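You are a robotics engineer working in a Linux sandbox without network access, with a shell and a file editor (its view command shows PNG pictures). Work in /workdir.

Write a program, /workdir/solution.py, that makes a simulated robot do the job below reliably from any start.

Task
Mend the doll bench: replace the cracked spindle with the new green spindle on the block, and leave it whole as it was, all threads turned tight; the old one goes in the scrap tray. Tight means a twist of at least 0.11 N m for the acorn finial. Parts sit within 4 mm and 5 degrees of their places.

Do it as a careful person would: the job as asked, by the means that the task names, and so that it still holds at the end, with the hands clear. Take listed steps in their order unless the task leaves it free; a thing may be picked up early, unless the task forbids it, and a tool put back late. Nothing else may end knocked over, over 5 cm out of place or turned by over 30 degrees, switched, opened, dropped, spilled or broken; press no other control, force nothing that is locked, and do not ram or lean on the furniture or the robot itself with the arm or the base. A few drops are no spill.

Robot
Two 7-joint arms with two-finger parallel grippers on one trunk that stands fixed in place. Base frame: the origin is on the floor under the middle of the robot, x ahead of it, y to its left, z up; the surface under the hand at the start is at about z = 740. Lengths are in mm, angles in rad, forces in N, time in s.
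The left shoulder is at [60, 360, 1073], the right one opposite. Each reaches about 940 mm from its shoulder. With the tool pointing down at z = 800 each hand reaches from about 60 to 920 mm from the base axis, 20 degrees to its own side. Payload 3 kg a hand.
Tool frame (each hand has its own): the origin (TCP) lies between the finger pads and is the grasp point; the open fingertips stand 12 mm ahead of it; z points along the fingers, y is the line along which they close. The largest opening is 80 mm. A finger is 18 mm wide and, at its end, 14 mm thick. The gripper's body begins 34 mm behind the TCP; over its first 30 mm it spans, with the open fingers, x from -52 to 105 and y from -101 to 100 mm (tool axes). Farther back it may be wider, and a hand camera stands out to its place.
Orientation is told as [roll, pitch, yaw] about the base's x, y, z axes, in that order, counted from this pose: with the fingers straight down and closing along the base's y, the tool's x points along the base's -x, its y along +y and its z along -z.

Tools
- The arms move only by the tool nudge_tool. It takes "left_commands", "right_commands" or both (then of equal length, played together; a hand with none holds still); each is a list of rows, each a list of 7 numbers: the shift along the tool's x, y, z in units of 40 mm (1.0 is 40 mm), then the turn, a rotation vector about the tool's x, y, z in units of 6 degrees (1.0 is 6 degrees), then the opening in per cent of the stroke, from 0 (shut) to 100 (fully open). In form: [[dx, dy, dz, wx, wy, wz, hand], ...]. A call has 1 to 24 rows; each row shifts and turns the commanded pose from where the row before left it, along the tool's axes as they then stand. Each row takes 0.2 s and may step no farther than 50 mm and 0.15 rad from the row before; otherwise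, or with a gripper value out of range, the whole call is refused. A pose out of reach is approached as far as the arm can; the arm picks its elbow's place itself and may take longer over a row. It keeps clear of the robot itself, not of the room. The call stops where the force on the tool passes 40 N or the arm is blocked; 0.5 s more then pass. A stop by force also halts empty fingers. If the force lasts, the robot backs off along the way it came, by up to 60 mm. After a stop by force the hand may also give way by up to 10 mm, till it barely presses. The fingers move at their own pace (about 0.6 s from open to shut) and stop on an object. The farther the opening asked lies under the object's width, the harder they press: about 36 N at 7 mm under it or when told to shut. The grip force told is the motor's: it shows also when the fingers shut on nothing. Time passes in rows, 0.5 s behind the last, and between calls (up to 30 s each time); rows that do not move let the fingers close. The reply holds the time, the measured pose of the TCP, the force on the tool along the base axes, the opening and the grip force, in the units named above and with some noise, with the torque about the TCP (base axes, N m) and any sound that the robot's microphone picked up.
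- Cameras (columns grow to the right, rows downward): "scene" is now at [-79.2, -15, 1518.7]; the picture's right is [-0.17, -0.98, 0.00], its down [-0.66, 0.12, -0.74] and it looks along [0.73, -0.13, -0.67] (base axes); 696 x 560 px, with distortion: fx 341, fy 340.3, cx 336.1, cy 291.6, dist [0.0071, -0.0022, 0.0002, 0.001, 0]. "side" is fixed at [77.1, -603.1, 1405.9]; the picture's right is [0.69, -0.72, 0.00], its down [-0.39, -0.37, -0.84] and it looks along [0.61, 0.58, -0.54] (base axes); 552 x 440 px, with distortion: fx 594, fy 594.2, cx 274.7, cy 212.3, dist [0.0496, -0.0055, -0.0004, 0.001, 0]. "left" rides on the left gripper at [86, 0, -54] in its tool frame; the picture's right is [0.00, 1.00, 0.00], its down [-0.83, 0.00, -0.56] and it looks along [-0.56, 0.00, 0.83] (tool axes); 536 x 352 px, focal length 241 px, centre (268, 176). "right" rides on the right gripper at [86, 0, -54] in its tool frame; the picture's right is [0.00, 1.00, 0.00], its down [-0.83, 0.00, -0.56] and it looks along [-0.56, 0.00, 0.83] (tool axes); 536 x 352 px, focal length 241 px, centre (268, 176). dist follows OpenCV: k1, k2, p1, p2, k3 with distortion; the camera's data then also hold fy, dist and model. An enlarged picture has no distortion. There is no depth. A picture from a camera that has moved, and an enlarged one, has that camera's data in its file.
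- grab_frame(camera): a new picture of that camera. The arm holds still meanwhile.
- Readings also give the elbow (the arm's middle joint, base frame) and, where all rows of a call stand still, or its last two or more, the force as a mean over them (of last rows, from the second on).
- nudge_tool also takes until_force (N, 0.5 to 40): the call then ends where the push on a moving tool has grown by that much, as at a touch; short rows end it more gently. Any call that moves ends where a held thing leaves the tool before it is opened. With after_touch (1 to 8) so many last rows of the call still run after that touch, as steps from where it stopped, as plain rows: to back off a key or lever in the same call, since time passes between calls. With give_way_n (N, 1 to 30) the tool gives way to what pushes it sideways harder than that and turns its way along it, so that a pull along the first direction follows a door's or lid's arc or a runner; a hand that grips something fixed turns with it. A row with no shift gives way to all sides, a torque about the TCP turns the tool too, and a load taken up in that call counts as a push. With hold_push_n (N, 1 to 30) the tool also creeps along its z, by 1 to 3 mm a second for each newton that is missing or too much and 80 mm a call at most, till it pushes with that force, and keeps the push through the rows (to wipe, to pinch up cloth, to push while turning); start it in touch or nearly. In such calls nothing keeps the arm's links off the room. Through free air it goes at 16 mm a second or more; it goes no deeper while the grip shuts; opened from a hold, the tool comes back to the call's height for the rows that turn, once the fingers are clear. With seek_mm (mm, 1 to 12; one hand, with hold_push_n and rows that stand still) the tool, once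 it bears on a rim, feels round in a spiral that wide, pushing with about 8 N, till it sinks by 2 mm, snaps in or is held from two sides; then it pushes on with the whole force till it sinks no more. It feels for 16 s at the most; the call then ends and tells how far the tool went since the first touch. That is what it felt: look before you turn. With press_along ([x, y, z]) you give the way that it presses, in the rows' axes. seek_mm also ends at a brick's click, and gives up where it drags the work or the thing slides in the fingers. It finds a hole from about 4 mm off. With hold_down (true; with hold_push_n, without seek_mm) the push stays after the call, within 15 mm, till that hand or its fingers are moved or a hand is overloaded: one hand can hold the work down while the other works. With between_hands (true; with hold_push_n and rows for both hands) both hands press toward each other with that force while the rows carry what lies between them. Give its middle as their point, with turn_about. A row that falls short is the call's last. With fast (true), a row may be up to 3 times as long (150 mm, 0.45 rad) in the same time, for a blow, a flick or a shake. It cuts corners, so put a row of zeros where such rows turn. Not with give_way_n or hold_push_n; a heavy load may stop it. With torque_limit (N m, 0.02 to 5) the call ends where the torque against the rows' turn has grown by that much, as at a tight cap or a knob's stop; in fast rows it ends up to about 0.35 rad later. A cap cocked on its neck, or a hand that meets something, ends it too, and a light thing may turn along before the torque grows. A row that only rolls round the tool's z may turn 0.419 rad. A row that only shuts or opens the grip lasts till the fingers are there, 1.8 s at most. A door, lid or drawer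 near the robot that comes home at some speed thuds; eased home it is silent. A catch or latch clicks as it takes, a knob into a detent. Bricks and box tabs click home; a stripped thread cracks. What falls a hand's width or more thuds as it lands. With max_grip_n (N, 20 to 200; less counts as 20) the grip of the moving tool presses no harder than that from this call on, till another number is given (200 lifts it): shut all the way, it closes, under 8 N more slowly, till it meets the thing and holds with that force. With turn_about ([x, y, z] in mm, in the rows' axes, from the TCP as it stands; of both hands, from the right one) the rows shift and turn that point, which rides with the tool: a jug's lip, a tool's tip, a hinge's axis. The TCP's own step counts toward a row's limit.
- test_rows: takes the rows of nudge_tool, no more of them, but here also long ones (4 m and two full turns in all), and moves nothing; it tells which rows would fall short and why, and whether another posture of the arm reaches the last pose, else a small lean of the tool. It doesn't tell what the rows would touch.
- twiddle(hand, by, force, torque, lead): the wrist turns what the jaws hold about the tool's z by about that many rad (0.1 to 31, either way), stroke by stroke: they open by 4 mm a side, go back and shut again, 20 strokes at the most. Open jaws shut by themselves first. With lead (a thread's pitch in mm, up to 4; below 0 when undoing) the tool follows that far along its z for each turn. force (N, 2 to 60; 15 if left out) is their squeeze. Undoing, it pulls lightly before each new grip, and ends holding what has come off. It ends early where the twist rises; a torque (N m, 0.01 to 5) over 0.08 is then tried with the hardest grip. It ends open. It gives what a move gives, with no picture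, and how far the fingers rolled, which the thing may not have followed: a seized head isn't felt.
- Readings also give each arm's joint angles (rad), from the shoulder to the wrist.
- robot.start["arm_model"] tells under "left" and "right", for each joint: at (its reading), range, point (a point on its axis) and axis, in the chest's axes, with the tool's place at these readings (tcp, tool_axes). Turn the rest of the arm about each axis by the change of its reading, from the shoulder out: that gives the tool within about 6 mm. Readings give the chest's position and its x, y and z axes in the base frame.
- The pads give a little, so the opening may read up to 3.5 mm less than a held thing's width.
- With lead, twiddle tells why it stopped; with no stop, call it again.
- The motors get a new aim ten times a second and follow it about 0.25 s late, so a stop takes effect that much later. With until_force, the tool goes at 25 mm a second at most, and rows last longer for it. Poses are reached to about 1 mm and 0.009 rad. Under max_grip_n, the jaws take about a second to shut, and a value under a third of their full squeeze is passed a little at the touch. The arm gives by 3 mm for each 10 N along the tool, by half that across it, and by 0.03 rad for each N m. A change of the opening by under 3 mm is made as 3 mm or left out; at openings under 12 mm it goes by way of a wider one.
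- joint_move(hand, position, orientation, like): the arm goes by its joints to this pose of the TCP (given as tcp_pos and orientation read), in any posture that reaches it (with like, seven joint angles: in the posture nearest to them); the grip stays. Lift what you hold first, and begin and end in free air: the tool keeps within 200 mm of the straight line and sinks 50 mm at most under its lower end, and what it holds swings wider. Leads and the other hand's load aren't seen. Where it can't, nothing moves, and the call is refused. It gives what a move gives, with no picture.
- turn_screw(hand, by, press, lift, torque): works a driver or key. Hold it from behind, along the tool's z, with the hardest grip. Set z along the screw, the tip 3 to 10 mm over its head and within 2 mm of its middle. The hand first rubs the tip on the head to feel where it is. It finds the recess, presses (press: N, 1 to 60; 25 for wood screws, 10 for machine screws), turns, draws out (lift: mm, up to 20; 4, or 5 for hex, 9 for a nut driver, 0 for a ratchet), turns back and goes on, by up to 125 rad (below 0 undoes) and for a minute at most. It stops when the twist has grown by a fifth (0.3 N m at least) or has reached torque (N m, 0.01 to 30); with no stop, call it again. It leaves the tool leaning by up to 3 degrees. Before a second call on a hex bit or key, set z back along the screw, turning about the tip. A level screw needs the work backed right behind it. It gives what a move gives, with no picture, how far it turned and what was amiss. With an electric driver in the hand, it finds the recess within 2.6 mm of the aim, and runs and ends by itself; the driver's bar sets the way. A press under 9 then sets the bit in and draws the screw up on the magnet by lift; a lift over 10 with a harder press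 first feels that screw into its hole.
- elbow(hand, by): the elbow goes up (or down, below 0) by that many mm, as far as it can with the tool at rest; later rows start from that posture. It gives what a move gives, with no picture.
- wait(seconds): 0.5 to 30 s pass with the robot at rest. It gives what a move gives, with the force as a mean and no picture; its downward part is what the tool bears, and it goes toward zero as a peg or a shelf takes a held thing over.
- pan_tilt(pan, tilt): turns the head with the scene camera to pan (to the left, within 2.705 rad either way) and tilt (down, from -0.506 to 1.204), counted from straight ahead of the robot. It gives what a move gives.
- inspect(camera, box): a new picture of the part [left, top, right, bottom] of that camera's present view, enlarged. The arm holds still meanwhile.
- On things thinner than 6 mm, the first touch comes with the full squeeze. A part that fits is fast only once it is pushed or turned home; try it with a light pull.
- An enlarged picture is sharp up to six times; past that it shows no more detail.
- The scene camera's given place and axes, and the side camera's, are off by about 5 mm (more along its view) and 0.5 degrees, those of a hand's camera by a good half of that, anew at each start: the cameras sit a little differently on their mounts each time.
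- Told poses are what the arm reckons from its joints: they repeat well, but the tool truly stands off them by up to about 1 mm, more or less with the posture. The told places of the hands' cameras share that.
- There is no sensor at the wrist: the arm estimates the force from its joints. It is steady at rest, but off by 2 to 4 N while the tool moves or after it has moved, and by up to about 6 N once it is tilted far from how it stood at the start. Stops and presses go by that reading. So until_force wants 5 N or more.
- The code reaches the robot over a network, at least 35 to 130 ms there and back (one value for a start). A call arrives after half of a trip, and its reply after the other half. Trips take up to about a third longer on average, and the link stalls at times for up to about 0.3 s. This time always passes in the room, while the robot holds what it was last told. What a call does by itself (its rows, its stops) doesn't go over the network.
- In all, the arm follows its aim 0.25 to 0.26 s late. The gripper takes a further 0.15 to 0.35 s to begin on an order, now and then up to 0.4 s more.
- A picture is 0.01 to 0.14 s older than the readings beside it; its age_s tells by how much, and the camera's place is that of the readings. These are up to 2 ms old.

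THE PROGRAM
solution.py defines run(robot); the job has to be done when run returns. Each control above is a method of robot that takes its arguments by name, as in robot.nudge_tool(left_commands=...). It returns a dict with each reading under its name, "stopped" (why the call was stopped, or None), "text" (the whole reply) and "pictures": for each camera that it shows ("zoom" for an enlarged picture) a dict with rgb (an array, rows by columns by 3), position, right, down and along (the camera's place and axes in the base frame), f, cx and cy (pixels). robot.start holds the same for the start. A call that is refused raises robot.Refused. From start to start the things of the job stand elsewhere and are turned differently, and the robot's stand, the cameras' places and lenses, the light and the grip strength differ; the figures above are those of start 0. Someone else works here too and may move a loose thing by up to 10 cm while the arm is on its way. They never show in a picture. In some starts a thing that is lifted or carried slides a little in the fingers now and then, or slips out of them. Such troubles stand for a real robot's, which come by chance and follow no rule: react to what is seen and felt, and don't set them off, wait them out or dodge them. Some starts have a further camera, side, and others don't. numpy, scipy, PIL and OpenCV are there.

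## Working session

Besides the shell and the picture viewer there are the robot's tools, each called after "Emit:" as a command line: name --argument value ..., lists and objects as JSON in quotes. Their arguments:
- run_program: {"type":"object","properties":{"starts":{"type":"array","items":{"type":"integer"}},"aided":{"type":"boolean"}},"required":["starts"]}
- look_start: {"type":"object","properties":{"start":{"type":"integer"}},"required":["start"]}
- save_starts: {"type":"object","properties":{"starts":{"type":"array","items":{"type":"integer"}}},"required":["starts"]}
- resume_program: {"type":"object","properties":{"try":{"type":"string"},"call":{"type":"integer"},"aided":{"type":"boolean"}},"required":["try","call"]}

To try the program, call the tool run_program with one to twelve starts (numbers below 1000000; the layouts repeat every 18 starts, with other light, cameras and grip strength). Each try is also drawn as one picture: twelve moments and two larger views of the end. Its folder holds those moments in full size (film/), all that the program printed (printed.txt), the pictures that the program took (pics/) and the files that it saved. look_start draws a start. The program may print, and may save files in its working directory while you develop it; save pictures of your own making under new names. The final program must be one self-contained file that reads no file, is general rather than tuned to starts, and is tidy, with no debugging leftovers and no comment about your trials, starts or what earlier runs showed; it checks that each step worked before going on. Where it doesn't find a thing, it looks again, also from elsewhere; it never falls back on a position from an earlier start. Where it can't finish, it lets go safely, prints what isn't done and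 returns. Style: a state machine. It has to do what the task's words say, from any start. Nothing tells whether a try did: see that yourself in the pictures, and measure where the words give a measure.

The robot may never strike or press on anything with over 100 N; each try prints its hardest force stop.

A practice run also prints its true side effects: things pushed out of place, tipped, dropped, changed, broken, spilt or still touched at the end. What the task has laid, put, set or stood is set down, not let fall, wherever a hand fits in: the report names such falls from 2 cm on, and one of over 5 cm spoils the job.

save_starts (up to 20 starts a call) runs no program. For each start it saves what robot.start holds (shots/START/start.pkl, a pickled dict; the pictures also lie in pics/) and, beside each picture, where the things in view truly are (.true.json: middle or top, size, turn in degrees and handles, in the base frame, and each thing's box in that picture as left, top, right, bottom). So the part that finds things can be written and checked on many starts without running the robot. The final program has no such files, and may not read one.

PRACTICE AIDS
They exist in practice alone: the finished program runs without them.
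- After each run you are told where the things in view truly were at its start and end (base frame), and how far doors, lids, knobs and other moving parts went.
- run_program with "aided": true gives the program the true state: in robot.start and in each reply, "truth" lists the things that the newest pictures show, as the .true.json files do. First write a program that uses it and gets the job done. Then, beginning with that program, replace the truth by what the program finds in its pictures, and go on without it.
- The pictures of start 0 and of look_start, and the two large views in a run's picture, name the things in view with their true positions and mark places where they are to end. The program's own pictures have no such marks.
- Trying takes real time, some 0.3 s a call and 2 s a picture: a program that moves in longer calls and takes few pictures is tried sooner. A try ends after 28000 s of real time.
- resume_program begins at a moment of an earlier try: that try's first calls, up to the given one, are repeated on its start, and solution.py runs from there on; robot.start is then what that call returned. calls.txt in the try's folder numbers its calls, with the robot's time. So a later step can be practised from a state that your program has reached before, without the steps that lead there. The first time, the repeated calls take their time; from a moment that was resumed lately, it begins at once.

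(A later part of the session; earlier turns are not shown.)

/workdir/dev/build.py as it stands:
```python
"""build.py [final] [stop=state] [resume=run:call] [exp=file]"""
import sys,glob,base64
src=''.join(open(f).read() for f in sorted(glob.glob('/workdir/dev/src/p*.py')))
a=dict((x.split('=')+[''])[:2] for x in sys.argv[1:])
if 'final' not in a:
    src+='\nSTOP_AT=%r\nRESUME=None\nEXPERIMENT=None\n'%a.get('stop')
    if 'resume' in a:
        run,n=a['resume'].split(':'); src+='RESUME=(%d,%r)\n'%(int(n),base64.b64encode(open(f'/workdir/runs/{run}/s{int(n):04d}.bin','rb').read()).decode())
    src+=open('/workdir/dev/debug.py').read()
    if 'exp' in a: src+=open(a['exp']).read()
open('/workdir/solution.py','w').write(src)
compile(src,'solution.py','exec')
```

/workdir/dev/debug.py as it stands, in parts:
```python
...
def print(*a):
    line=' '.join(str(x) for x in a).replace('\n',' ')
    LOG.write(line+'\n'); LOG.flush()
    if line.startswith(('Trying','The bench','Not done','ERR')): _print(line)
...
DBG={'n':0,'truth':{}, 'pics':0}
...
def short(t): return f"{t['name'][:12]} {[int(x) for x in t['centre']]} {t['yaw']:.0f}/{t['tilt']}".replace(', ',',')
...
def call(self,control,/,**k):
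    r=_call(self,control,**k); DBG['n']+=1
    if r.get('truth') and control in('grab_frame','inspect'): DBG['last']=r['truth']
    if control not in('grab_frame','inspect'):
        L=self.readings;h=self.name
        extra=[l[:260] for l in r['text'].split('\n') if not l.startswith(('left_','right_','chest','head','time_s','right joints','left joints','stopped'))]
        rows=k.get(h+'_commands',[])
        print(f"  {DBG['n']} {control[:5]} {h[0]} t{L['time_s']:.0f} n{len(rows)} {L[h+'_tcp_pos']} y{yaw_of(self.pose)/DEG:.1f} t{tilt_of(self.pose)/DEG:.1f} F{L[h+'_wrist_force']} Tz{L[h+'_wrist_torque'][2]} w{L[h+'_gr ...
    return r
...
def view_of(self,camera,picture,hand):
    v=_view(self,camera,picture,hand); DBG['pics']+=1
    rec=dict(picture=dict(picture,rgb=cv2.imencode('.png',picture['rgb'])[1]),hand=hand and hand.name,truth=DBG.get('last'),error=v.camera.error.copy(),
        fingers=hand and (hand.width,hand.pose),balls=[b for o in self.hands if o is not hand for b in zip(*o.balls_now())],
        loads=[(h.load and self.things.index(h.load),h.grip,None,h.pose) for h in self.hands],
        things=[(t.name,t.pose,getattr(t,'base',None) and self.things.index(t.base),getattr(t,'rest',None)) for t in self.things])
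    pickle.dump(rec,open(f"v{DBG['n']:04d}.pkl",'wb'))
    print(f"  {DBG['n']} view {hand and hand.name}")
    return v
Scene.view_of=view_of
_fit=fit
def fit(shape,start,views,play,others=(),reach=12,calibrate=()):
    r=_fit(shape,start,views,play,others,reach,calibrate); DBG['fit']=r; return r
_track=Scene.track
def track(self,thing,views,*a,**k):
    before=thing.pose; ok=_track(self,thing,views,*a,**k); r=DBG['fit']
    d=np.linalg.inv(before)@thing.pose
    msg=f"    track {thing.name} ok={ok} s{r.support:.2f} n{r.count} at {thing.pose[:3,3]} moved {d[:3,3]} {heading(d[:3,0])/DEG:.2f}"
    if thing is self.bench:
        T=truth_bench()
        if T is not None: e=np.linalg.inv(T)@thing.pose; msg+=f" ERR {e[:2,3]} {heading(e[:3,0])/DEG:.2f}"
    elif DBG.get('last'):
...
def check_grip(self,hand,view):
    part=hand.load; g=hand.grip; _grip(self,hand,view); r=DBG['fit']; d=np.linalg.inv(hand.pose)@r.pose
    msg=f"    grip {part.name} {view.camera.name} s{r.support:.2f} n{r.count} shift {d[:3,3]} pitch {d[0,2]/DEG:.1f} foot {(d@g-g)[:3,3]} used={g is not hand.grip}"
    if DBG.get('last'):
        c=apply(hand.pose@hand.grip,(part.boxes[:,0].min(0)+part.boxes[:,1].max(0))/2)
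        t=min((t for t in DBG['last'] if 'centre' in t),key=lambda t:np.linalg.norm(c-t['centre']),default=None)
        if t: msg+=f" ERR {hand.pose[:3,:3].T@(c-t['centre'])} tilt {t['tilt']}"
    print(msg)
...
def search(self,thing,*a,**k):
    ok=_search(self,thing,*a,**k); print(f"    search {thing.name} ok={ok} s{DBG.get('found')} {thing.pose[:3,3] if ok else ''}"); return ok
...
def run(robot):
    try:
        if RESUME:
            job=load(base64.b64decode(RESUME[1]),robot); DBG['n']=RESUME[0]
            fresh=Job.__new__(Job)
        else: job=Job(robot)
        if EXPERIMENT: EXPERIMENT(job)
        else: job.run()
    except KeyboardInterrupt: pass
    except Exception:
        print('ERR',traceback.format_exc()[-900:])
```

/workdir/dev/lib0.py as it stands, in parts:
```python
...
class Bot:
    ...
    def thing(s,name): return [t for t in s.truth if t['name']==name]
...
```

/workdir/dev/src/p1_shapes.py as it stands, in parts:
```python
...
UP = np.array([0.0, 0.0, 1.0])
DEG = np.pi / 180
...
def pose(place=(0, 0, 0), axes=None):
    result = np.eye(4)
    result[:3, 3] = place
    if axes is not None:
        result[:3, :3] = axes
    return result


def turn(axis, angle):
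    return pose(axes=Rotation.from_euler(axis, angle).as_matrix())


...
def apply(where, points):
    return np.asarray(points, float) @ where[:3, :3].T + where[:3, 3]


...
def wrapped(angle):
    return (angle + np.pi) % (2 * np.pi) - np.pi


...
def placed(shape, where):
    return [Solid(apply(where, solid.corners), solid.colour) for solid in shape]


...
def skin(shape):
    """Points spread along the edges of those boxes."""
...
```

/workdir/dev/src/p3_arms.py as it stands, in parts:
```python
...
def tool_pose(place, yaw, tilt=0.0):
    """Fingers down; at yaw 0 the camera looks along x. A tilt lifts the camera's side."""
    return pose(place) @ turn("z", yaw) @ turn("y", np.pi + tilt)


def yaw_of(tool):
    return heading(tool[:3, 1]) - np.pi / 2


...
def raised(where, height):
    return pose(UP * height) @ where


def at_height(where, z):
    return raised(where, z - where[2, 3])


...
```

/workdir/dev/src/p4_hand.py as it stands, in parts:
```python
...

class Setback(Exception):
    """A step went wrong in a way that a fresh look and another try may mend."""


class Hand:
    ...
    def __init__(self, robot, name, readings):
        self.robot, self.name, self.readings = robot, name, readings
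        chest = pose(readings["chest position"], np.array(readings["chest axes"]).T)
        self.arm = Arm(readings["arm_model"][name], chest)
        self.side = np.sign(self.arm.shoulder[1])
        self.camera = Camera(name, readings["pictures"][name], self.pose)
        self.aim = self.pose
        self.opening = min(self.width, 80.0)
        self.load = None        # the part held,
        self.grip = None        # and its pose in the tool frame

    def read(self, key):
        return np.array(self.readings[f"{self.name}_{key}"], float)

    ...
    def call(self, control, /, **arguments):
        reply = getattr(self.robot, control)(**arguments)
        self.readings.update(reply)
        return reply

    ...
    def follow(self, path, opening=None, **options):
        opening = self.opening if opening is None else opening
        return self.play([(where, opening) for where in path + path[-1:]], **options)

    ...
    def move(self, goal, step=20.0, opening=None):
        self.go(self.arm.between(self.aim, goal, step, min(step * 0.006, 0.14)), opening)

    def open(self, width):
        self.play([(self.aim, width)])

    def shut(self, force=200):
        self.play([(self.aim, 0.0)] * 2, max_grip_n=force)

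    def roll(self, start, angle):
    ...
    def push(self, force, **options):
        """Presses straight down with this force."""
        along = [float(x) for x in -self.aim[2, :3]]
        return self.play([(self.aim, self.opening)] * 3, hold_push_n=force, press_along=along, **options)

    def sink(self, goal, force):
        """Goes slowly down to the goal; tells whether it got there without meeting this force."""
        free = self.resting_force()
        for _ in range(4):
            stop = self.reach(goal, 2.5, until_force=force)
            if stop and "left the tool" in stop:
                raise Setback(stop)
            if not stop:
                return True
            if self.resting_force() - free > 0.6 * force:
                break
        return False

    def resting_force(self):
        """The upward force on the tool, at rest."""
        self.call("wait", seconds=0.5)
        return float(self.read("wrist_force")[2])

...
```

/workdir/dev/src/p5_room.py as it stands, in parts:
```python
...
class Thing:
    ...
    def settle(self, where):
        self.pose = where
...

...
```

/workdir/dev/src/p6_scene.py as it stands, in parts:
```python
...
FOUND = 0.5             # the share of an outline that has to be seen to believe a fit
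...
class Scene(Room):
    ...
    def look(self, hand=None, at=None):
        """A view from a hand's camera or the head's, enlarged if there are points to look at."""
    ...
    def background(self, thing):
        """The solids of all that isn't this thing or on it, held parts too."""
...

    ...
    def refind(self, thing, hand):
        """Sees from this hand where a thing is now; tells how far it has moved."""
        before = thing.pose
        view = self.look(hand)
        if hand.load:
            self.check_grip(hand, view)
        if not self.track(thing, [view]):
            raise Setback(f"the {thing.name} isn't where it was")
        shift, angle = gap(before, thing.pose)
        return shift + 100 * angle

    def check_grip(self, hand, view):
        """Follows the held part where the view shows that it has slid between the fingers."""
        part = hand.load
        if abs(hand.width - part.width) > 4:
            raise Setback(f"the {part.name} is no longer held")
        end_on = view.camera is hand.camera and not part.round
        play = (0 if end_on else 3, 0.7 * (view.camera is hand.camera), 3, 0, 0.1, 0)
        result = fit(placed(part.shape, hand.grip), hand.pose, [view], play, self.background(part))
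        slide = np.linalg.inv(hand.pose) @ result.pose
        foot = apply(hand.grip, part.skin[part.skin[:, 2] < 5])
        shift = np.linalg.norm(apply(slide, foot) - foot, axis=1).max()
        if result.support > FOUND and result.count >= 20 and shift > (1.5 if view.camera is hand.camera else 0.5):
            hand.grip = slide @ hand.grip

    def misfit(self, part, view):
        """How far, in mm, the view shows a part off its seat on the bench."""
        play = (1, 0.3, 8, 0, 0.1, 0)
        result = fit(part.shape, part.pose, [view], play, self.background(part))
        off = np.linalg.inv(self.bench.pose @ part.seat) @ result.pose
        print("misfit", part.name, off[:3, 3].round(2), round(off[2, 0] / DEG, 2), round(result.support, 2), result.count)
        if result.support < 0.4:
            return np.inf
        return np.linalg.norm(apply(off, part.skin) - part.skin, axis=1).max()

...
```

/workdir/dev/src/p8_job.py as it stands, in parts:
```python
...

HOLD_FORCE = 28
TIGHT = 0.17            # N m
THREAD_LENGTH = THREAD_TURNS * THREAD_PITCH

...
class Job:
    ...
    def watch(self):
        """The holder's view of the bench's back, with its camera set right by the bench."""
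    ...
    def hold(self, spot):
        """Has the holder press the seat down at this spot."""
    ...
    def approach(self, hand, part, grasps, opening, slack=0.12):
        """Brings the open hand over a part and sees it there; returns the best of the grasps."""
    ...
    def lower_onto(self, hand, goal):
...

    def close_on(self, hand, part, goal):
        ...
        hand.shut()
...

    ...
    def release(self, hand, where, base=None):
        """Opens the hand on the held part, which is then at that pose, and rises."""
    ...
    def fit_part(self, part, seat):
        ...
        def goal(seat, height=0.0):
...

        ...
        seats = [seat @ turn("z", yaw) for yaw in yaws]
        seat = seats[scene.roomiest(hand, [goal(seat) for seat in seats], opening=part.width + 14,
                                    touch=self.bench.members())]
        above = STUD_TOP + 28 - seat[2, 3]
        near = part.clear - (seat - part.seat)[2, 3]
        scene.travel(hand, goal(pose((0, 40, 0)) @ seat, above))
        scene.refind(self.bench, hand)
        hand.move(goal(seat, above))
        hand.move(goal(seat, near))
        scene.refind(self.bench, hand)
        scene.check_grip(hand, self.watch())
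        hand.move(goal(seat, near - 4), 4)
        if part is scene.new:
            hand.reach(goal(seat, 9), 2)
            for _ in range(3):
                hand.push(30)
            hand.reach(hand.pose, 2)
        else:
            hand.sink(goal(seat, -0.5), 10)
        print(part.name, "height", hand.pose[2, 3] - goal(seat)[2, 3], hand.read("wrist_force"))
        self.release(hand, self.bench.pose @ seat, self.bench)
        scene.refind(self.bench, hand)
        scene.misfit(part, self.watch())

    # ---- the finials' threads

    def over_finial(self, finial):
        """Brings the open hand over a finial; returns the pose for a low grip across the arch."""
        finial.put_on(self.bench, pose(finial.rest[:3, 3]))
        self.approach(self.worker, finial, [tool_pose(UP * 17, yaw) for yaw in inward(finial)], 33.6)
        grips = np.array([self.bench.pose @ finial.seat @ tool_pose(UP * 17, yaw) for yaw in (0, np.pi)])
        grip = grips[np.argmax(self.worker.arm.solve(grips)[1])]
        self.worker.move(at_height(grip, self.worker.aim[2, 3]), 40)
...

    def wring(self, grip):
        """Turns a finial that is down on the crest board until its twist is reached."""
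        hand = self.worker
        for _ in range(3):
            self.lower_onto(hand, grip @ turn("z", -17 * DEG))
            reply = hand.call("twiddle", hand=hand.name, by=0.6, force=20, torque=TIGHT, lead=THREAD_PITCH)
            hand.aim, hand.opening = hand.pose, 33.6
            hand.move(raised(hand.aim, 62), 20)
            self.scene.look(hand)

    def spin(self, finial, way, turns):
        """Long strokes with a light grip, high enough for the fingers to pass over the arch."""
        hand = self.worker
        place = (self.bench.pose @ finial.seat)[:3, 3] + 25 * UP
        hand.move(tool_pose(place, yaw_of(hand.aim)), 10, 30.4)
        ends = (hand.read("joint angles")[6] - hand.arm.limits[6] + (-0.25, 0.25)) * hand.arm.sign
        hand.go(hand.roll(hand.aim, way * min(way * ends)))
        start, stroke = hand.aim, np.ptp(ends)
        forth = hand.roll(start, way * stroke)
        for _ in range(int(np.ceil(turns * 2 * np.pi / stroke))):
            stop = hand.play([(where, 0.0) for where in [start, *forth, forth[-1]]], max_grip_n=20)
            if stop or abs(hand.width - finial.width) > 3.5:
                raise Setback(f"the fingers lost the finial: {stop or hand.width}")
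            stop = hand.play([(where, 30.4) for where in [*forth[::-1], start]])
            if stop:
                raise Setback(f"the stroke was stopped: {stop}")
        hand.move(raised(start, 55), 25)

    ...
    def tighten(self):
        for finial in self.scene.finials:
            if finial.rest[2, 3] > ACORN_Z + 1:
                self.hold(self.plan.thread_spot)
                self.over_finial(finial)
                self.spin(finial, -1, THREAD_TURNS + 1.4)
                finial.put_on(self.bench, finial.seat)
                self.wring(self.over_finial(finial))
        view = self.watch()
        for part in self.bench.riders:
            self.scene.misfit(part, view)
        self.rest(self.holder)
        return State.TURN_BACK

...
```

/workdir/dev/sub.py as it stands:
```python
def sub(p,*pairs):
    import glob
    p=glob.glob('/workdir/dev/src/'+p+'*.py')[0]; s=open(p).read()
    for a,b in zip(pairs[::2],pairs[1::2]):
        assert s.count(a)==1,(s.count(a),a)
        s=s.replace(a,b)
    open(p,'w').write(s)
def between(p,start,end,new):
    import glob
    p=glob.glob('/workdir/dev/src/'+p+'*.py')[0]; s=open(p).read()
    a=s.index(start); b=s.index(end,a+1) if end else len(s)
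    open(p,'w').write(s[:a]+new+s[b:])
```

```bash
cd /workdir; grep -E "EXP|ERR T|twid" runs/024_start13/log.txt | cut -c1-500
```

```text
EXP free 0.1 [0.21, 0.12, 0.15, 0.18, 0.09, 0.23, 0.13, 0.11, 0.14, 0.09, 0.17, 0.21, 0.23, 0.11] mean late 0.151 wait 0.09 open 0.08
EXP free [([650.0, -9.0, 841.0], 171.0), ([741.0, -200.0, 756.0], 119.0), ([680.0, -200.0, 756.0], 104.0)]
EXP 20 15.6 [0.24, 0.11, 0.17, 0.11, 0.08, 0.14, 0.21, 0.2, 0.18, 0.05, 0.12, 0.06, 0.2, 0.28] mean late 0.156 wait 0.28 open 0.18
EXP 20 [([650.0, -9.0, 841.0], 171.0), ([741.0, -200.0, 756.0], 119.0), ([680.0, -200.0, 756.0], 104.0)]
EXP full 27.2 [0.22, 0.11, 0.24, 0.2, 0.16, 0.25, 0.2, 0.18, 0.23, 0.27, 0.21, 0.2, 0.28, 0.23] mean late 0.229 wait 0.23 open 0.28
EXP full [([650.0, -9.0, 841.0], 171.0), ([741.0, -200.0, 756.0], 119.0), ([680.0, -200.0, 756.0], 104.0)]
EXP free 0.0 [0.22, 0.16, 0.21, 0.06, 0.2, 0.17, 0.19, 0.17, 0.22, 0.26, 0.13, 0.22, 0.29, 0.22] mean late 0.216 wait 0.21 open 0.21
EXP free [([650.0, -9.0, 841.0], 171.0), ([741.0, -200.0, 756.0], 119.0), ([680.0, -200.0, 756.0], 104.0)]
  428 twidd r t746 n0 [731.6,-54.4,948.2] y-206.8 t0.1 F[0.8,2.6,-2.2] Tz0.15 w12.2 g0.0 q[0.13,0.77,0.42,1.31,-0.32,1.14,-2.09]  ['fingers rolled: 0.593','strokes: 1']
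EXP {'force': 15, 'torque': 0.17} None ['time_s: 745.6', 'fingers rolled: 0.593', 'strokes: 1'] ['stopped', 'text', 'time_s', 'chest position', 'chest axes', 'head pan, tilt', 'fingers rolled', 'strokes', 'truth', 'pictures']
EXP tw [([650.0, -9.0, 841.0], 171.0), ([741.0, -200.0, 756.0], 119.0), ([680.0, -200.0, 756.0], 104.0)]
  432 twidd r t757 n0 [731.6,-54.8,947.5] y-206.7 t0.1 F[1.2,1.6,-0.1] Tz0.18 w12.0 g0.0 q[0.13,0.77,0.42,1.31,-0.32,1.13,-2.09]  ['fingers rolled: 0.593','strokes: 1']
EXP {'force': 40, 'torque': 0.13} None ['time_s: 756.9', 'fingers rolled: 0.593', 'strokes: 1'] ['stopped', 'text', 'time_s', 'chest position', 'chest axes', 'head pan, tilt', 'fingers rolled', 'strokes', 'truth', 'pictures']
EXP tw [([650.0, -9.0, 841.0], 171.0), ([741.0, -200.0, 756.0], 119.0), ([680.0, -200.0, 756.0], 104.0)]
  436 twidd r t768 n0 [732.0,-54.8,949.4] y-207.1 t-0.2 F[0.3,1.8,-1.8] Tz0.07 w12.2 g0.0 q[0.14,0.77,0.41,1.31,-0.31,1.13,-2.09]  ['fingers rolled: 0.593','strokes: 1']
EXP {'force': 8, 'torque': 0.13} None ['time_s: 768.2', 'fingers rolled: 0.593', 'strokes: 1'] ['stopped', 'text', 'time_s', 'chest position', 'chest axes', 'head pan, tilt', 'fingers rolled', 'strokes', 'truth', 'pictures']
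EXP tw [([650.0, -9.0, 841.0], 171.0), ([741.0, -200.0, 756.0], 119.0), ([680.0, -200.0, 756.0], 104.0)]
```

```bash
cd /workdir; head -3 runs/023_start13/calls.txt; grep -n "twiddle" runs/023_start13/calls.txt | head; wc -l runs/023_start13/calls.txt runs/024_start13/calls.txt runs/022_start13/calls.txt; sed -n '274,282p;345,352p' runs/023_start13/calls.txt; echo; sed -n '274,282p;345,352p' runs/024_start13/calls.txt; head -5 runs/024_start13/log.txt | cut -c1-200; ls runs/024_start13/film
```

```text
1 1.2 s nudge_tool
2 2.9 s nudge_tool
3 3.0 s grab_frame
350:350 650.4 s twiddle
354:354 661.7 s twiddle
358:358 673.5 s twiddle
391:391 778.0 s twiddle
395:395 788.7 s twiddle
399:399 808.2 s twiddle
  425 runs/023_start13/calls.txt
  438 runs/024_start13/calls.txt
  203 runs/022_start13/calls.txt
 1066 total
274 496.8 s inspect
275 497.0 s inspect
276 499.9 s nudge_tool
277 500.9 s nudge_tool
278 501.1 s grab_frame
279 503.2 s nudge_tool
280 504.6 s nudge_tool
281 506.6 s nudge_tool
282 510.1 s nudge_tool
345 637.8 s nudge_tool
346 640.3 s nudge_tool
347 640.4 s grab_frame
348 641.5 s nudge_tool
349 643.7 s nudge_tool
350 650.4 s twiddle
351 652.1 s nudge_tool
352 652.2 s grab_frame

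274 495.6 s inspect
275 495.8 s inspect
276 498.7 s nudge_tool
277 499.8 s nudge_tool
278 499.9 s grab_frame
279 502.0 s nudge_tool
280 503.4 s nudge_tool
281 505.4 s nudge_tool
282 508.9 s nudge_tool
345 640.6 s nudge_tool
346 643.1 s nudge_tool
347 643.2 s grab_frame
348 644.3 s nudge_tool
349 646.8 s nudge_tool
350 647.8 s nudge_tool
351 648.8 s nudge_tool
352 649.9 s nudge_tool
  349 nudge r t647 n9 [731.2,-55.0,948.1] y-168.5 t-0.2 F[1.2,0.3,-0.1] Tz0.22 w34.0 g0.0 q[0.04,0.8,0.56,1.3,-0.43,1.16,-2.71]  
  350 nudge r t648 n2 [731.6,-55.5,948.5] y-171.4 t-0.1 F[1.3,0.6,-0.5] Tz0.21 w34.0 g0.1 q[0.04,0.8,0.55,1.31,-0.42,1.15,-2.66]  
  351 nudge r t649 n2 [731.6,-55.4,947.8] y-174.5 t0.0 F[1.0,1.9,-0.4] Tz0.12 w34.0 g0.0 q[0.05,0.8,0.54,1.31,-0.42,1.15,-2.61]  
  352 nudge r t650 n2 [731.2,-55.1,947.8] y-177.5 t-0.0 F[0.9,2.3,-1.2] Tz0.15 w34.0 g0.0 q[0.06,0.79,0.53,1.31,-0.41,1.15,-2.56]  
  353 nudge r t651 n2 [731.4,-55.4,948.1] y-180.3 t0.1 F[1.3,1.8,-1.0] Tz0.18 w34.0 g0.1 q[0.06,0.79,0.52,1.31,-0.4,1.14,-2.51]  
00_368s.png
01_388s.png
02_432s.png
03_455s.png
04_481s.png
05_509s.png
06_567s.png
07_601s.png
08_635s.png
09_671s.png
10_746s.png
11_770s.png
```

View /workdir/runs/024_start13/film.png

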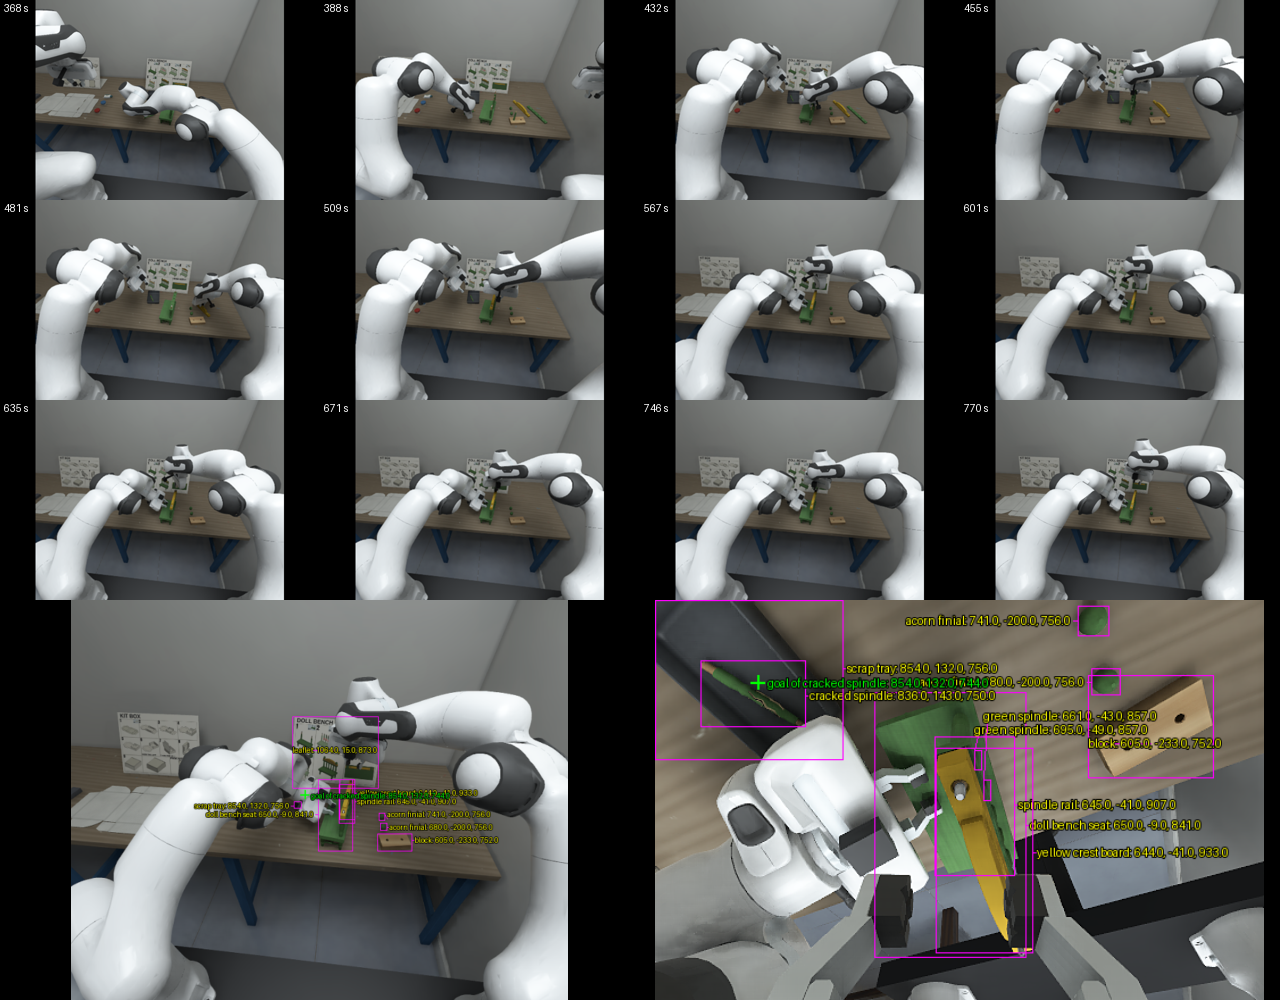

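```bash
cd /workdir; cat > dev/x2.py <<'E'
def EXPERIMENT(job):
    hand=job.worker; sc=job.scene
    job.hold(job.plan.thread_spot); fin=sc.finials[0]; grip=job.over_finial(fin)
    def yaw(tag):
        hand.move(raised(hand.aim,62),20); sc.look(hand); p=fin.pose[:2,3]
        print('EXP',tag,[(t['centre'],t['yaw']) for t in DBG['last'] if ('acorn' in t['name'] and np.linalg.norm(p-t['centre'][:2])<20) or 'seat' in t['name']])
    def stroke(tag,force,a,b):
        g=grip@turn('z',a*DEG); job.lower_onto(hand,g); hand.shut(force)
        hand.follow([grip@turn('z',x*DEG) for x in np.linspace(a,b,6)[1:]])
        f=float(hand.read('finger_force')); T=float(hand.read('wrist_torque')[2]); y=yaw_of(hand.pose)
        hand.open(33.6); print('EXP',tag,'grip',f,'T',T,'->',float(hand.read('wrist_torque')[2]),'spring',round(yaw_of(hand.pose)-y,4)); yaw(tag)
    def tw(**k):
        job.lower_onto(hand,grip@turn('z',-25*DEG))
        r=hand.call('twiddle',hand=hand.name,by=0.9,lead=1,**k); print('EXP',k,r['stopped'],[l for l in r['text'].split('\n') if not l.startswith(('left','right','chest','head'))])
        hand.aim,hand.opening=hand.pose,33.6; yaw('tw')
    yaw('first'); hand.move(raised(hand.aim,-62))
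    stroke('cw20',20,-20,20); stroke('ccw20',20,15,-15)
    stroke('ccwfull',200,8,-8)
    tw(force=15,torque=0.12)
    stroke('ccwfull',200,15,-15)
    tw(force=15,torque=0.17)
    stroke('ccwfull',200,15,-15)
    tw(force=40,torque=0.22)
    stroke('cwfull',200,-30,30)
    stroke('cwfull',200,-30,30)
    tw(force=15,torque=0.13)
    crest=sc.crest; g=job.approach(hand,crest,[tool_pose(UP*27,a) for a in (0,np.pi)],35)
    job.close_on(hand,crest,crest.pose@g); start=hand.aim
    for d in np.arange(1.5,13,1.5):
        hand.follow([raised(start,-d)]); print('EXP push',d,hand.pose[2,3],hand.read('wrist_force'),hand.width)
E
python3 dev/build.py resume=020_start13:27 exp=dev/x2.py
```

```text
(no output)
```

Emit:
resume_program --try "runs/020_start13" --call 27 --aided true

```text
start 13: the program ran to its end; ended at 214 s after 83 calls; force stops 0; side effects: doll seat is still touched; doll crest is still touched; picture: runs/025_start13/film.png
truly, at the start (base frame, mm): doll bench seat middle [687.0, 73.0, 841.0], turned -82.0 degrees; green spindle middle [712.0, 128.0, 857.0], turned -82.0 degrees; green spindle middle [716.0, 94.0, 857.0], turned -82.0 degrees; green spindle middle [600.0, -206.0, 806.0], turned -80.0 degrees; green spindle middle [726.0, 27.0, 857.0], turned -82.0 degrees; spindle rail middle [719.0, 77.0, 907.0], turned -82.0 degrees; yellow crest board middle [719.0, 77.0, 933.0], turned -82.0 degrees; acorn finial middle [707.0, 165.0, 946.0], turned -82.0 degrees; acorn finial middle [731.0, -10.0, 946.0], turned -82.0 degrees; cracked spindle middle [721.0, 61.0, 857.0], turned -82.0 degrees; doll scrap top [854.0, 132.0, 744.0], turned -176.0 degrees; block middle [605.0, -233.0, 752.0], turned -80.0 degrees
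truly, at the end (base frame, mm): doll bench seat middle [647.0, -7.0, 841.0], turned 170.0 degrees; green spindle middle [691.0, -48.0, 857.0], turned 170.0 degrees; green spindle middle [658.0, -42.0, 857.0], turned 170.0 degrees; green spindle middle [600.0, -206.0, 806.0], turned -80.0 degrees; green spindle middle [591.0, -30.0, 857.0], turned 170.0 degrees; spindle rail middle [641.0, -39.0, 907.0], turned 170.0 degrees; yellow crest board middle [641.0, -39.0, 933.0], turned 170.0 degrees; acorn finial middle [728.0, -55.0, 946.0], turned 156.0 degrees; acorn finial middle [555.0, -23.0, 946.0], turned 170.0 degrees; cracked spindle middle [624.0, -36.0, 857.0], turned 170.0 degrees; doll scrap top [854.0, 132.0, 744.0], turned -176.0 degrees; scrap tray middle [854.0, 132.0, 756.0], turned -176.0 degrees; block middle [605.0, -233.0, 752.0], turned -80.0 degrees; leaflet middle [1064.0, 15.0, 873.0], turned -94.0 degrees
```

```bash
cd /workdir; grep -E "EXP|ERR T|twid" runs/025_start13/log.txt | cut -c1-400
```

```text
EXP first [([647.0, -6.0, 841.0], 170.0), ([728.0, -54.0, 946.0], 170.0)]
EXP cw20 grip 14.0 T 0.15 -> 0.18 spring 0.002
EXP cw20 [([647.0, -6.0, 841.0], 170.0), ([728.0, -54.0, 946.0], 165.0)]
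EXP ccw20 grip 15.5 T 0.14 -> 0.2 spring 0.001
EXP ccw20 [([647.0, -6.0, 841.0], 170.0), ([728.0, -54.0, 946.0], 166.0)]
EXP ccwfull grip 26.9 T 0.24 -> 0.23 spring 0.0
EXP ccwfull [([647.0, -6.0, 841.0], 170.0), ([728.0, -54.0, 946.0], -178.0)]
  60 twidd r t114 n0 [727.2,-53.7,947.5] y-180.4 t0.5 F[1.1,1.6,-1.0] Tz0.11 w35.6 g0.1 q[0.24,0.72,0.26,1.36,-0.19,1.08,-2.61] the twist at the wrist rose to the torque asked for ['fingers rolled: 0.175','strokes: 2']
EXP {'force': 15, 'torque': 0.12} the twist at the wrist rose to the torque asked for ['time_s: 114.5', 'fingers rolled: 0.175', 'strokes: 2', 'stopped: the twist at the wrist rose to the torque asked for']
EXP tw [([647.0, -6.0, 841.0], 170.0), ([728.0, -54.0, 946.0], 164.0)]
EXP ccwfull grip 27.2 T 0.1 -> 0.11 spring 0.0
EXP ccwfull [([647.0, -7.0, 841.0], 170.0), ([728.0, -55.0, 946.0], -166.0)]
  70 twidd r t135 n0 [726.3,-54.3,947.6] y-216.6 t0.0 F[1.2,1.6,-0.9] Tz0.2 w36.5 g0.1 q[0.22,0.73,0.3,1.35,-0.22,1.1,-1.96]  ['fingers rolled: 0.908','strokes: 1']
EXP {'force': 15, 'torque': 0.17} None ['time_s: 135.1', 'fingers rolled: 0.908', 'strokes: 1']
EXP tw [([647.0, -7.0, 841.0], 170.0), ([728.0, -55.0, 946.0], 167.0)]
EXP ccwfull grip 26.9 T 0.18 -> 0.14 spring 0.009
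EXP ccwfull [([647.0, -7.0, 841.0], 170.0), ([728.0, -55.0, 946.0], -162.0)]
  80 twidd r t161 n0 [726.9,-55.4,947.4] y-165.4 t0.2 F[0.9,1.5,-1.1] Tz0.22 w36.7 g0.0 q[0.1,0.76,0.46,1.34,-0.35,1.12,-2.79]  ['fingers rolled: 0.89','strokes: 1']
EXP {'force': 40, 'torque': 0.22} None ['time_s: 161.3', 'fingers rolled: 0.89', 'strokes: 1']
EXP tw [([647.0, -7.0, 841.0], 170.0), ([728.0, -55.0, 946.0], 163.0)]
EXP cwfull grip 27.6 T 0.12 -> 0.19 spring 0.0
EXP cwfull [([647.0, -7.0, 841.0], 170.0), ([728.0, -55.0, 946.0], 157.0)]
EXP cwfull grip 27.6 T 0.11 -> 0.14 spring 0.008
EXP cwfull [([647.0, -7.0, 841.0], 170.0), ([728.0, -55.0, 946.0], 156.0)]
  96 twidd r t199 n0 [727.0,-54.7,948.5] y-189.9 t0.0 F[0.0,0.8,-2.0] Tz0.12 w36.5 g0.0 q[0.14,0.75,0.4,1.34,-0.3,1.12,-2.39] the twist at the wrist rose to the torque asked for ['fingers rolled: 0.419','strokes: 2']
EXP {'force': 15, 'torque': 0.13} the twist at the wrist rose to the torque asked for ['time_s: 198.7', 'fingers rolled: 0.419', 'strokes: 2', 'stopped: the twist at the wrist rose to the torque asked for']
EXP tw [([647.0, -7.0, 841.0], 170.0), ([728.0, -55.0, 946.0], 156.0)]
EXP push 1.5 940.3 [-1.7  1.1  2.4] 17.1
EXP push 3.0 940.3 [-2.3  0.7  4.3] 17.1
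EXP push 4.5 940.3 [-3.6 -0.1  7.9] 17.1
EXP push 6.0 940.2 [-4.2 -0.6  9.6] 17.1
EXP push 7.5 939.5 [-4.1 -1.4 11.4] 17.1
EXP push 9.0 939.3 [-2.8 -0.7 12.5] 17.1
EXP push 10.5 938.5 [-3.5 -1.9 14.6] 17.1
EXP push 12.0 937.8 [-4.5 -2.5 16.2] 17.1
```

```bash
cd /workdir; cat > dev/x2.py <<'E'
def EXPERIMENT(job):
    hand=job.worker; sc=job.scene
    job.hold(job.plan.thread_spot); fin=sc.finials[0]; grip=job.over_finial(fin)
    def yaw(tag):
        hand.move(raised(hand.aim,62),20); sc.look(hand); p=fin.pose[:2,3]
        print('EXP',tag,[(t['centre'],t['yaw']) for t in DBG['last'] if ('acorn' in t['name'] and np.linalg.norm(p-t['centre'][:2])<20) or 'seat' in t['name']])
    def stroke(force,limit,n=8):
        g=grip@turn('z',-25*DEG); hand.move(g,20,33.6)
        if force: hand.shut(force)
        stop=hand.follow([grip@turn('z',x*DEG) for x in np.linspace(-25,25,n+1)[1:]],torque_limit=limit)
        r=(round(wrapped(yaw_of(g)-yaw_of(hand.pose))/DEG),float(hand.read('wrist_torque')[2])) if stop else '-'
        hand.open(33.6); return r
    job.lower_onto(hand,grip)
    for force,limits in ((0,(0.05,0.08,0.11,0.14)),(20,(0.11,0.14,0.18)),(200,(0.11,0.14,0.18,0.22,0.26,0.3))):
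        for limit in limits:
            print('EXP',force,limit,[stroke(force,limit,n) for n in (8,8,20)])
        yaw(force); job.lower_onto(hand,grip)
E
python3 dev/build.py resume=020_start13:27 exp=dev/x2.py
```

```text
(no output)
```

Emit:
resume_program --try "runs/020_start13" --call 27 --aided true

```text
start 13: the program ran to its end; ended at 326 s after 164 calls; force stops 0; side effects: doll seat is still touched; picture: runs/026_start13/film.png
truly, at the start (base frame, mm): doll bench seat middle [687.0, 73.0, 841.0], turned -82.0 degrees; green spindle middle [712.0, 128.0, 857.0], turned -82.0 degrees; green spindle middle [716.0, 94.0, 857.0], turned -82.0 degrees; green spindle middle [600.0, -206.0, 806.0], turned -80.0 degrees; green spindle middle [726.0, 27.0, 857.0], turned -82.0 degrees; spindle rail middle [719.0, 77.0, 907.0], turned -82.0 degrees; yellow crest board middle [719.0, 77.0, 933.0], turned -82.0 degrees; acorn finial middle [707.0, 165.0, 946.0], turned -82.0 degrees; acorn finial middle [731.0, -10.0, 946.0], turned -82.0 degrees; cracked spindle middle [721.0, 61.0, 857.0], turned -82.0 degrees; doll scrap top [854.0, 132.0, 744.0], turned -176.0 degrees; block middle [605.0, -233.0, 752.0], turned -80.0 degrees
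truly, at the end (base frame, mm): doll bench seat middle [647.0, -6.0, 841.0], turned 170.0 degrees; green spindle middle [692.0, -47.0, 857.0], turned 170.0 degrees; green spindle middle [658.0, -41.0, 857.0], turned 170.0 degrees; green spindle middle [600.0, -206.0, 806.0], turned -80.0 degrees; green spindle middle [591.0, -29.0, 857.0], turned 170.0 degrees; spindle rail middle [641.0, -38.0, 907.0], turned 170.0 degrees; yellow crest board middle [641.0, -38.0, 933.0], turned 170.0 degrees; acorn finial middle [728.0, -54.0, 946.0], turned 156.0 degrees; acorn finial middle [555.0, -23.0, 946.0], turned 170.0 degrees; cracked spindle middle [625.0, -35.0, 857.0], turned 170.0 degrees; doll scrap top [854.0, 132.0, 744.0], turned -176.0 degrees; scrap tray middle [854.0, 132.0, 756.0], turned -176.0 degrees; block middle [605.0, -233.0, 752.0], turned -80.0 degrees; leaflet middle [1064.0, 15.0, 873.0], turned -94.0 degrees
```

```bash
cd /workdir; grep -E "EXP|ERR T|twid" runs/026_start13/log.txt | cut -c1-400; grep -m1 stopped runs/026_start13/log.txt | cut -c100-600
```

```text
EXP 0 0.05 [(12, 0.16), (30, 0.23), (2, 0.23)]
EXP 0 0.08 ['-', '-', (2, 0.19)]
EXP 0 0.11 ['-', '-', '-']
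EXP 0 0.14 ['-', '-', '-']
EXP 0 [([647.0, -6.0, 841.0], 170.0), ([728.0, -54.0, 946.0], 170.0)]
EXP 20 0.11 [(8, 0.12), (11, 0.18), (15, 0.2)]
EXP 20 0.14 ['-', (4, -0.04), (11, 0.23)]
EXP 20 0.18 [(15, 0.22), (14, 0.23), (18, 0.17)]
EXP 20 [([647.0, -6.0, 841.0], 170.0), ([728.0, -54.0, 946.0], 166.0)]
EXP 200 0.11 [(4, 0.06), (2, 0.17), (2, 0.16)]
EXP 200 0.14 [(5, 0.16), (18, 0.15), (7, 0.14)]
EXP 200 0.18 [(8, 0.03), (19, 0.17), (6, 0.11)]
EXP 200 0.22 ['-', (21, 0.19), (30, 0.1)]
EXP 200 0.26 [(20, 0.16), (23, 0.19), '-']
EXP 200 0.3 [(21, 0.15), '-', '-']
EXP 200 [([647.0, -6.0, 841.0], 170.0), ([728.0, -54.0, 946.0], 156.0)]
0.27,1.34,-0.2,1.1,-2.66] stopped in row 3 (right hand): the torque grew by the amount asked; the commanded pose is now the measured one 
```

```bash
cd /workdir; grep -hoE "g[0-9]+\.[0-9]" runs/019_start0/log.txt runs/020_start0/log.txt runs/019_start8/log.txt 2>/dev/null | sed 's/\..*//' | sort | uniq -c | tr '\n' ' '; echo; for r in 019_start0 020_start0 019_start8; do grep -oE " g[0-9]+\.[0-9]" runs/$r/log.txt | sed 's/\..*//' | sort | uniq -c | tr '\n' ' '; echo; tail -3 runs/$r/log.txt | cut -c1-200; done; grep -hoE "w 2[23]\.[0-9] [0-9.]+" runs/01[0-2]_start9/printed.txt | awk '{print int($3)}' | sort -n | uniq -c | tr '\n' ' '
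```

```text
    167 g0       2 g16      10 g17       4 g18       7 g20       1 g21      15 g34      22 g35      13 g36 
     63  g0       6  g17       2  g18       7  g35       9  g36 
  108 nudge r t210 n2 [575.6,-242.4,956.4] y20.4 t0.2 F[-1.5,0.4,0.7] Tz0.06 w30.6 g0.1 q[0.31,0.1,-0.09,2.26,0.02,0.78,-0.15]  
  109 nudge r t211 n6 [575.5,-242.2,956.4] y7.4 t0.1 F[-1.3,1.3,-0.2] Tz-0.03 w30.6 g0.0 q[0.32,0.1,-0.1,2.26,0.02,0.78,0.08]  ['right hand out of reach,approached as far as the arm can: row 1 (row 1:
Trying to take off the finials, the crest board and the rail: the right hand was stopped: out of reach.
     36  g0       2  g16       3  g17       2  g18       1  g21       3  g35       4  g36 
  64 view right
    track bench ok=False s0.42 n160 at [ 648.46 -213.06  740.  ] moved [0. 0. 0.] 0.00 ERR [ 0.29 -0.82] -0.71
Trying to take off the finials, the crest board and the rail: the bench isn't where it was.
     68  g0       1  g17       7  g20      15  g34      12  g35 
  124 nudge r t235 n7 [606.8,-262.8,947.9] y-12.5 t-0.2 F[-1.1,0.4,3.1] Tz-0.02 w22.2 g34.6 q[0.29,0.18,-0.12,2.18,0.03,0.78,0.37]  ['right hand out of reach,approached as far as the arm can: row 1 (r
  125 nudge r t236 n1 [607.4,-262.7,947.2] y-12.5 t-0.2 F[0.9,0.5,2.1] Tz0.07 w33.3 g0.1 q[0.29,0.19,-0.12,2.18,0.03,0.78,0.37]  
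Trying to take off the finials, the crest board and the rail: the stroke was stopped: out of reach.
```

```bash
cd /workdir
cat > /tmp/e.py <<'E'
exec(open('/workdir/dev/sub.py').read())
between('p4','    def sink(self','    def resting_force','''    def sink(self, goal, force):
        """Goes down in short steps till it is at the goal or meets this force."""
        free = self.read("wrist_force")[2]
        for where in self.arm.between(self.aim, goal, 4, 0.1):
            stop = self.follow([where])
            if stop:
                raise Setback(f"the {self.name} hand was stopped: {stop}")
            if self.read("wrist_force")[2] - free > force:
                return

''')
sub('p4','''    def shut(self, force=200):
        self.play([(self.aim, 0.0)] * 2, max_grip_n=force)
''','''    def shut(self, force=None):
        """Grips with about this force, or else as hard as it can."""
        limit = force * RATED_GRIP / self.hardest if force else 200
        self.play([(self.aim, 0.0)] * 2, max_grip_n=limit)
        if not force:
            self.hardest = max(float(self.read("finger_force")), 20.0)
''','''        self.load = None        # the part held,
''','''        self.hardest = RATED_GRIP
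        self.load = None        # the part held,
''','''class Setback(Exception):''','''RATED_GRIP = 36.0


class Setback(Exception):''')
between('p8','    def wring(self','    def spin(self','''    def wring(self, finial, grip):
        """Turns a finial home till the fingers slip, and then tries whether it is tight."""
        hand = self.worker
        forth = [grip @ turn("z", a * DEG) for a in np.linspace(-33, 33, 11)]
        self.lower_onto(hand, forth[0])
        for force in TIGHTENING_GRIPS:
            for options in ({}, {"torque_limit": TRIAL_TWIST}):
                hand.move(forth[0])
                hand.shut(force)
                stop = hand.follow(forth[1:], **options)
                gripped = abs(hand.width - finial.width) < 3.5
                hand.open(33.6)
                if not gripped or stop and "torque" not in stop:
                    raise Setback(f"the fingers lost the finial: {stop}")
            if stop:
                hand.move(raised(hand.aim, 62), 20)
                return
        raise Setback("the finial doesn't come tight")

''')
sub('p8','''TIGHT = 0.17            # N m
''','''TIGHTENING_GRIPS = (29, 29, 32, 36)     # the fingers slip at about 0.008 N m for each newton
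TRIAL_TWIST = 0.11 + 0.07               # N m: tight, and the most that the reading is off by
''','self.wring(self.over_finial(finial))','self.wring(finial, self.over_finial(finial))')
between('p8','        hand.move(goal(seat, near))\n','    # ---- the finials','''        entered = 10.8 if part is scene.new else 1.5
        for attempt in range(4):
            hand.move(goal(seat, near))
            scene.refind(self.bench, hand)
            scene.check_grip(hand, self.watch())
            hand.move(goal(seat, near - 4), 4)
            hand.sink(goal(seat, entered - 3), 5)
            if attempt and hand.pose[2, 3] > goal(seat, entered)[2, 3]:
                hand.push(8, seek_mm=3)
            print(part.name, "height", hand.pose[2, 3] - goal(seat)[2, 3], hand.read("wrist_force"))
            if hand.pose[2, 3] < goal(seat, entered)[2, 3]:
                break
            hand.move(at_height(hand.aim, goal(seat, near)[2, 3]), 6)
        else:
            raise Setback(f"the {part.name} doesn't go into its place")
        if part is scene.new:
            for _ in range(5):
                before = hand.pose[2, 3]
                hand.push(PUSH_FORCE)
                if before - hand.pose[2, 3] < 1:
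                    break
        self.release(hand, self.bench.pose @ seat, self.bench)
        scene.refind(self.bench, hand)
        scene.misfit(part, self.watch())

''')
sub('p8','HOLD_FORCE = 28\n','HOLD_FORCE = 28\nPUSH_FORCE = 30\n')
between('p6','        end_on = view.camera','    def misfit','''        own = view.camera is hand.camera
        play = (0 if own and not part.round else 3, 0.7 * own, 3, 0, 0.1 * (part not in self.finials), 0)
        result = fit(placed(part.shape, hand.grip), hand.pose, [view], play, self.background(part))
        slide = np.linalg.inv(hand.pose) @ result.pose
        foot = apply(hand.grip, part.skin[part.skin[:, 2] < 5])
        shift = np.linalg.norm(apply(slide, foot) - foot, axis=1).max()
        if result.support > FOUND and result.count >= 20 and shift > (4.0 if own else 0.4):
            hand.grip = slide @ hand.grip

''')
sub('p6','''        if not self.track(thing, [view]):
            raise''','''        if not (self.track(thing, [view]) or self.search(thing, [view], 130) and self.track(thing, [view])):
            thing.settle(before)
            raise''')
s=open('/workdir/dev/debug.py').read()
s=s.replace('''{L[h+'_tcp_pos']} y{yaw_of''','''{L[h+'_tcp_pos']} e{np.round((self.pose-self.aim)[:3,3],1).tolist()} y{yaw_of''')
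s=s.replace('''            fresh=Job.__new__(Job)
''','''            for h in job.hands: h.aim=h.pose; h.__dict__.setdefault('hardest',36.0)
''')
s=s.replace('''    print(f"  {DBG['n']} view {hand and hand.name}")
''','''    print(f"  {DBG['n']} view {hand and hand.name}")
    for t in self.things:
        if t.pose is None or not DBG.get('last') or not self.map: continue
        h=next((h for h in self.hands if h.load is t),None)
        P=h.pose@h.grip if h else t.pose
        c=apply(P,(0,-32.5,101) if t is self.bench else (28,0,12) if t is self.stand else (t.boxes[:,0].min(0)+t.boxes[:,1].max(0))/2)
        key={'bench':'seat','tray':'scrap tray','block':'block','rail':'rail','crest board':'crest','finial':'acorn','cracked spindle':'cracked'}.get(t.name)
        if t is self.new: key='green spindle'
        if key is None: continue
        ts=[x for x in DBG['last'] if 'centre' in x and key in x['name']]
        if len(ts)<{'acorn':2,'green spindle':4}.get(key,1): continue
        x=min(ts,key=lambda x:np.linalg.norm(c-x['centre'])); d=np.linalg.norm(c-x['centre'])
        if d>7 and DBG.get(('odd',id(t)))!=x['centre']: DBG['odd',id(t)]=x['centre']; print(f"    ODD {t.name} held={bool(h)} believed {c.round()} truth {short(x)}")
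''')
open('/workdir/dev/debug.py','w').write(s)
E
python3 /tmp/e.py; python3 dev/build.py
```

```text
(no output)
```

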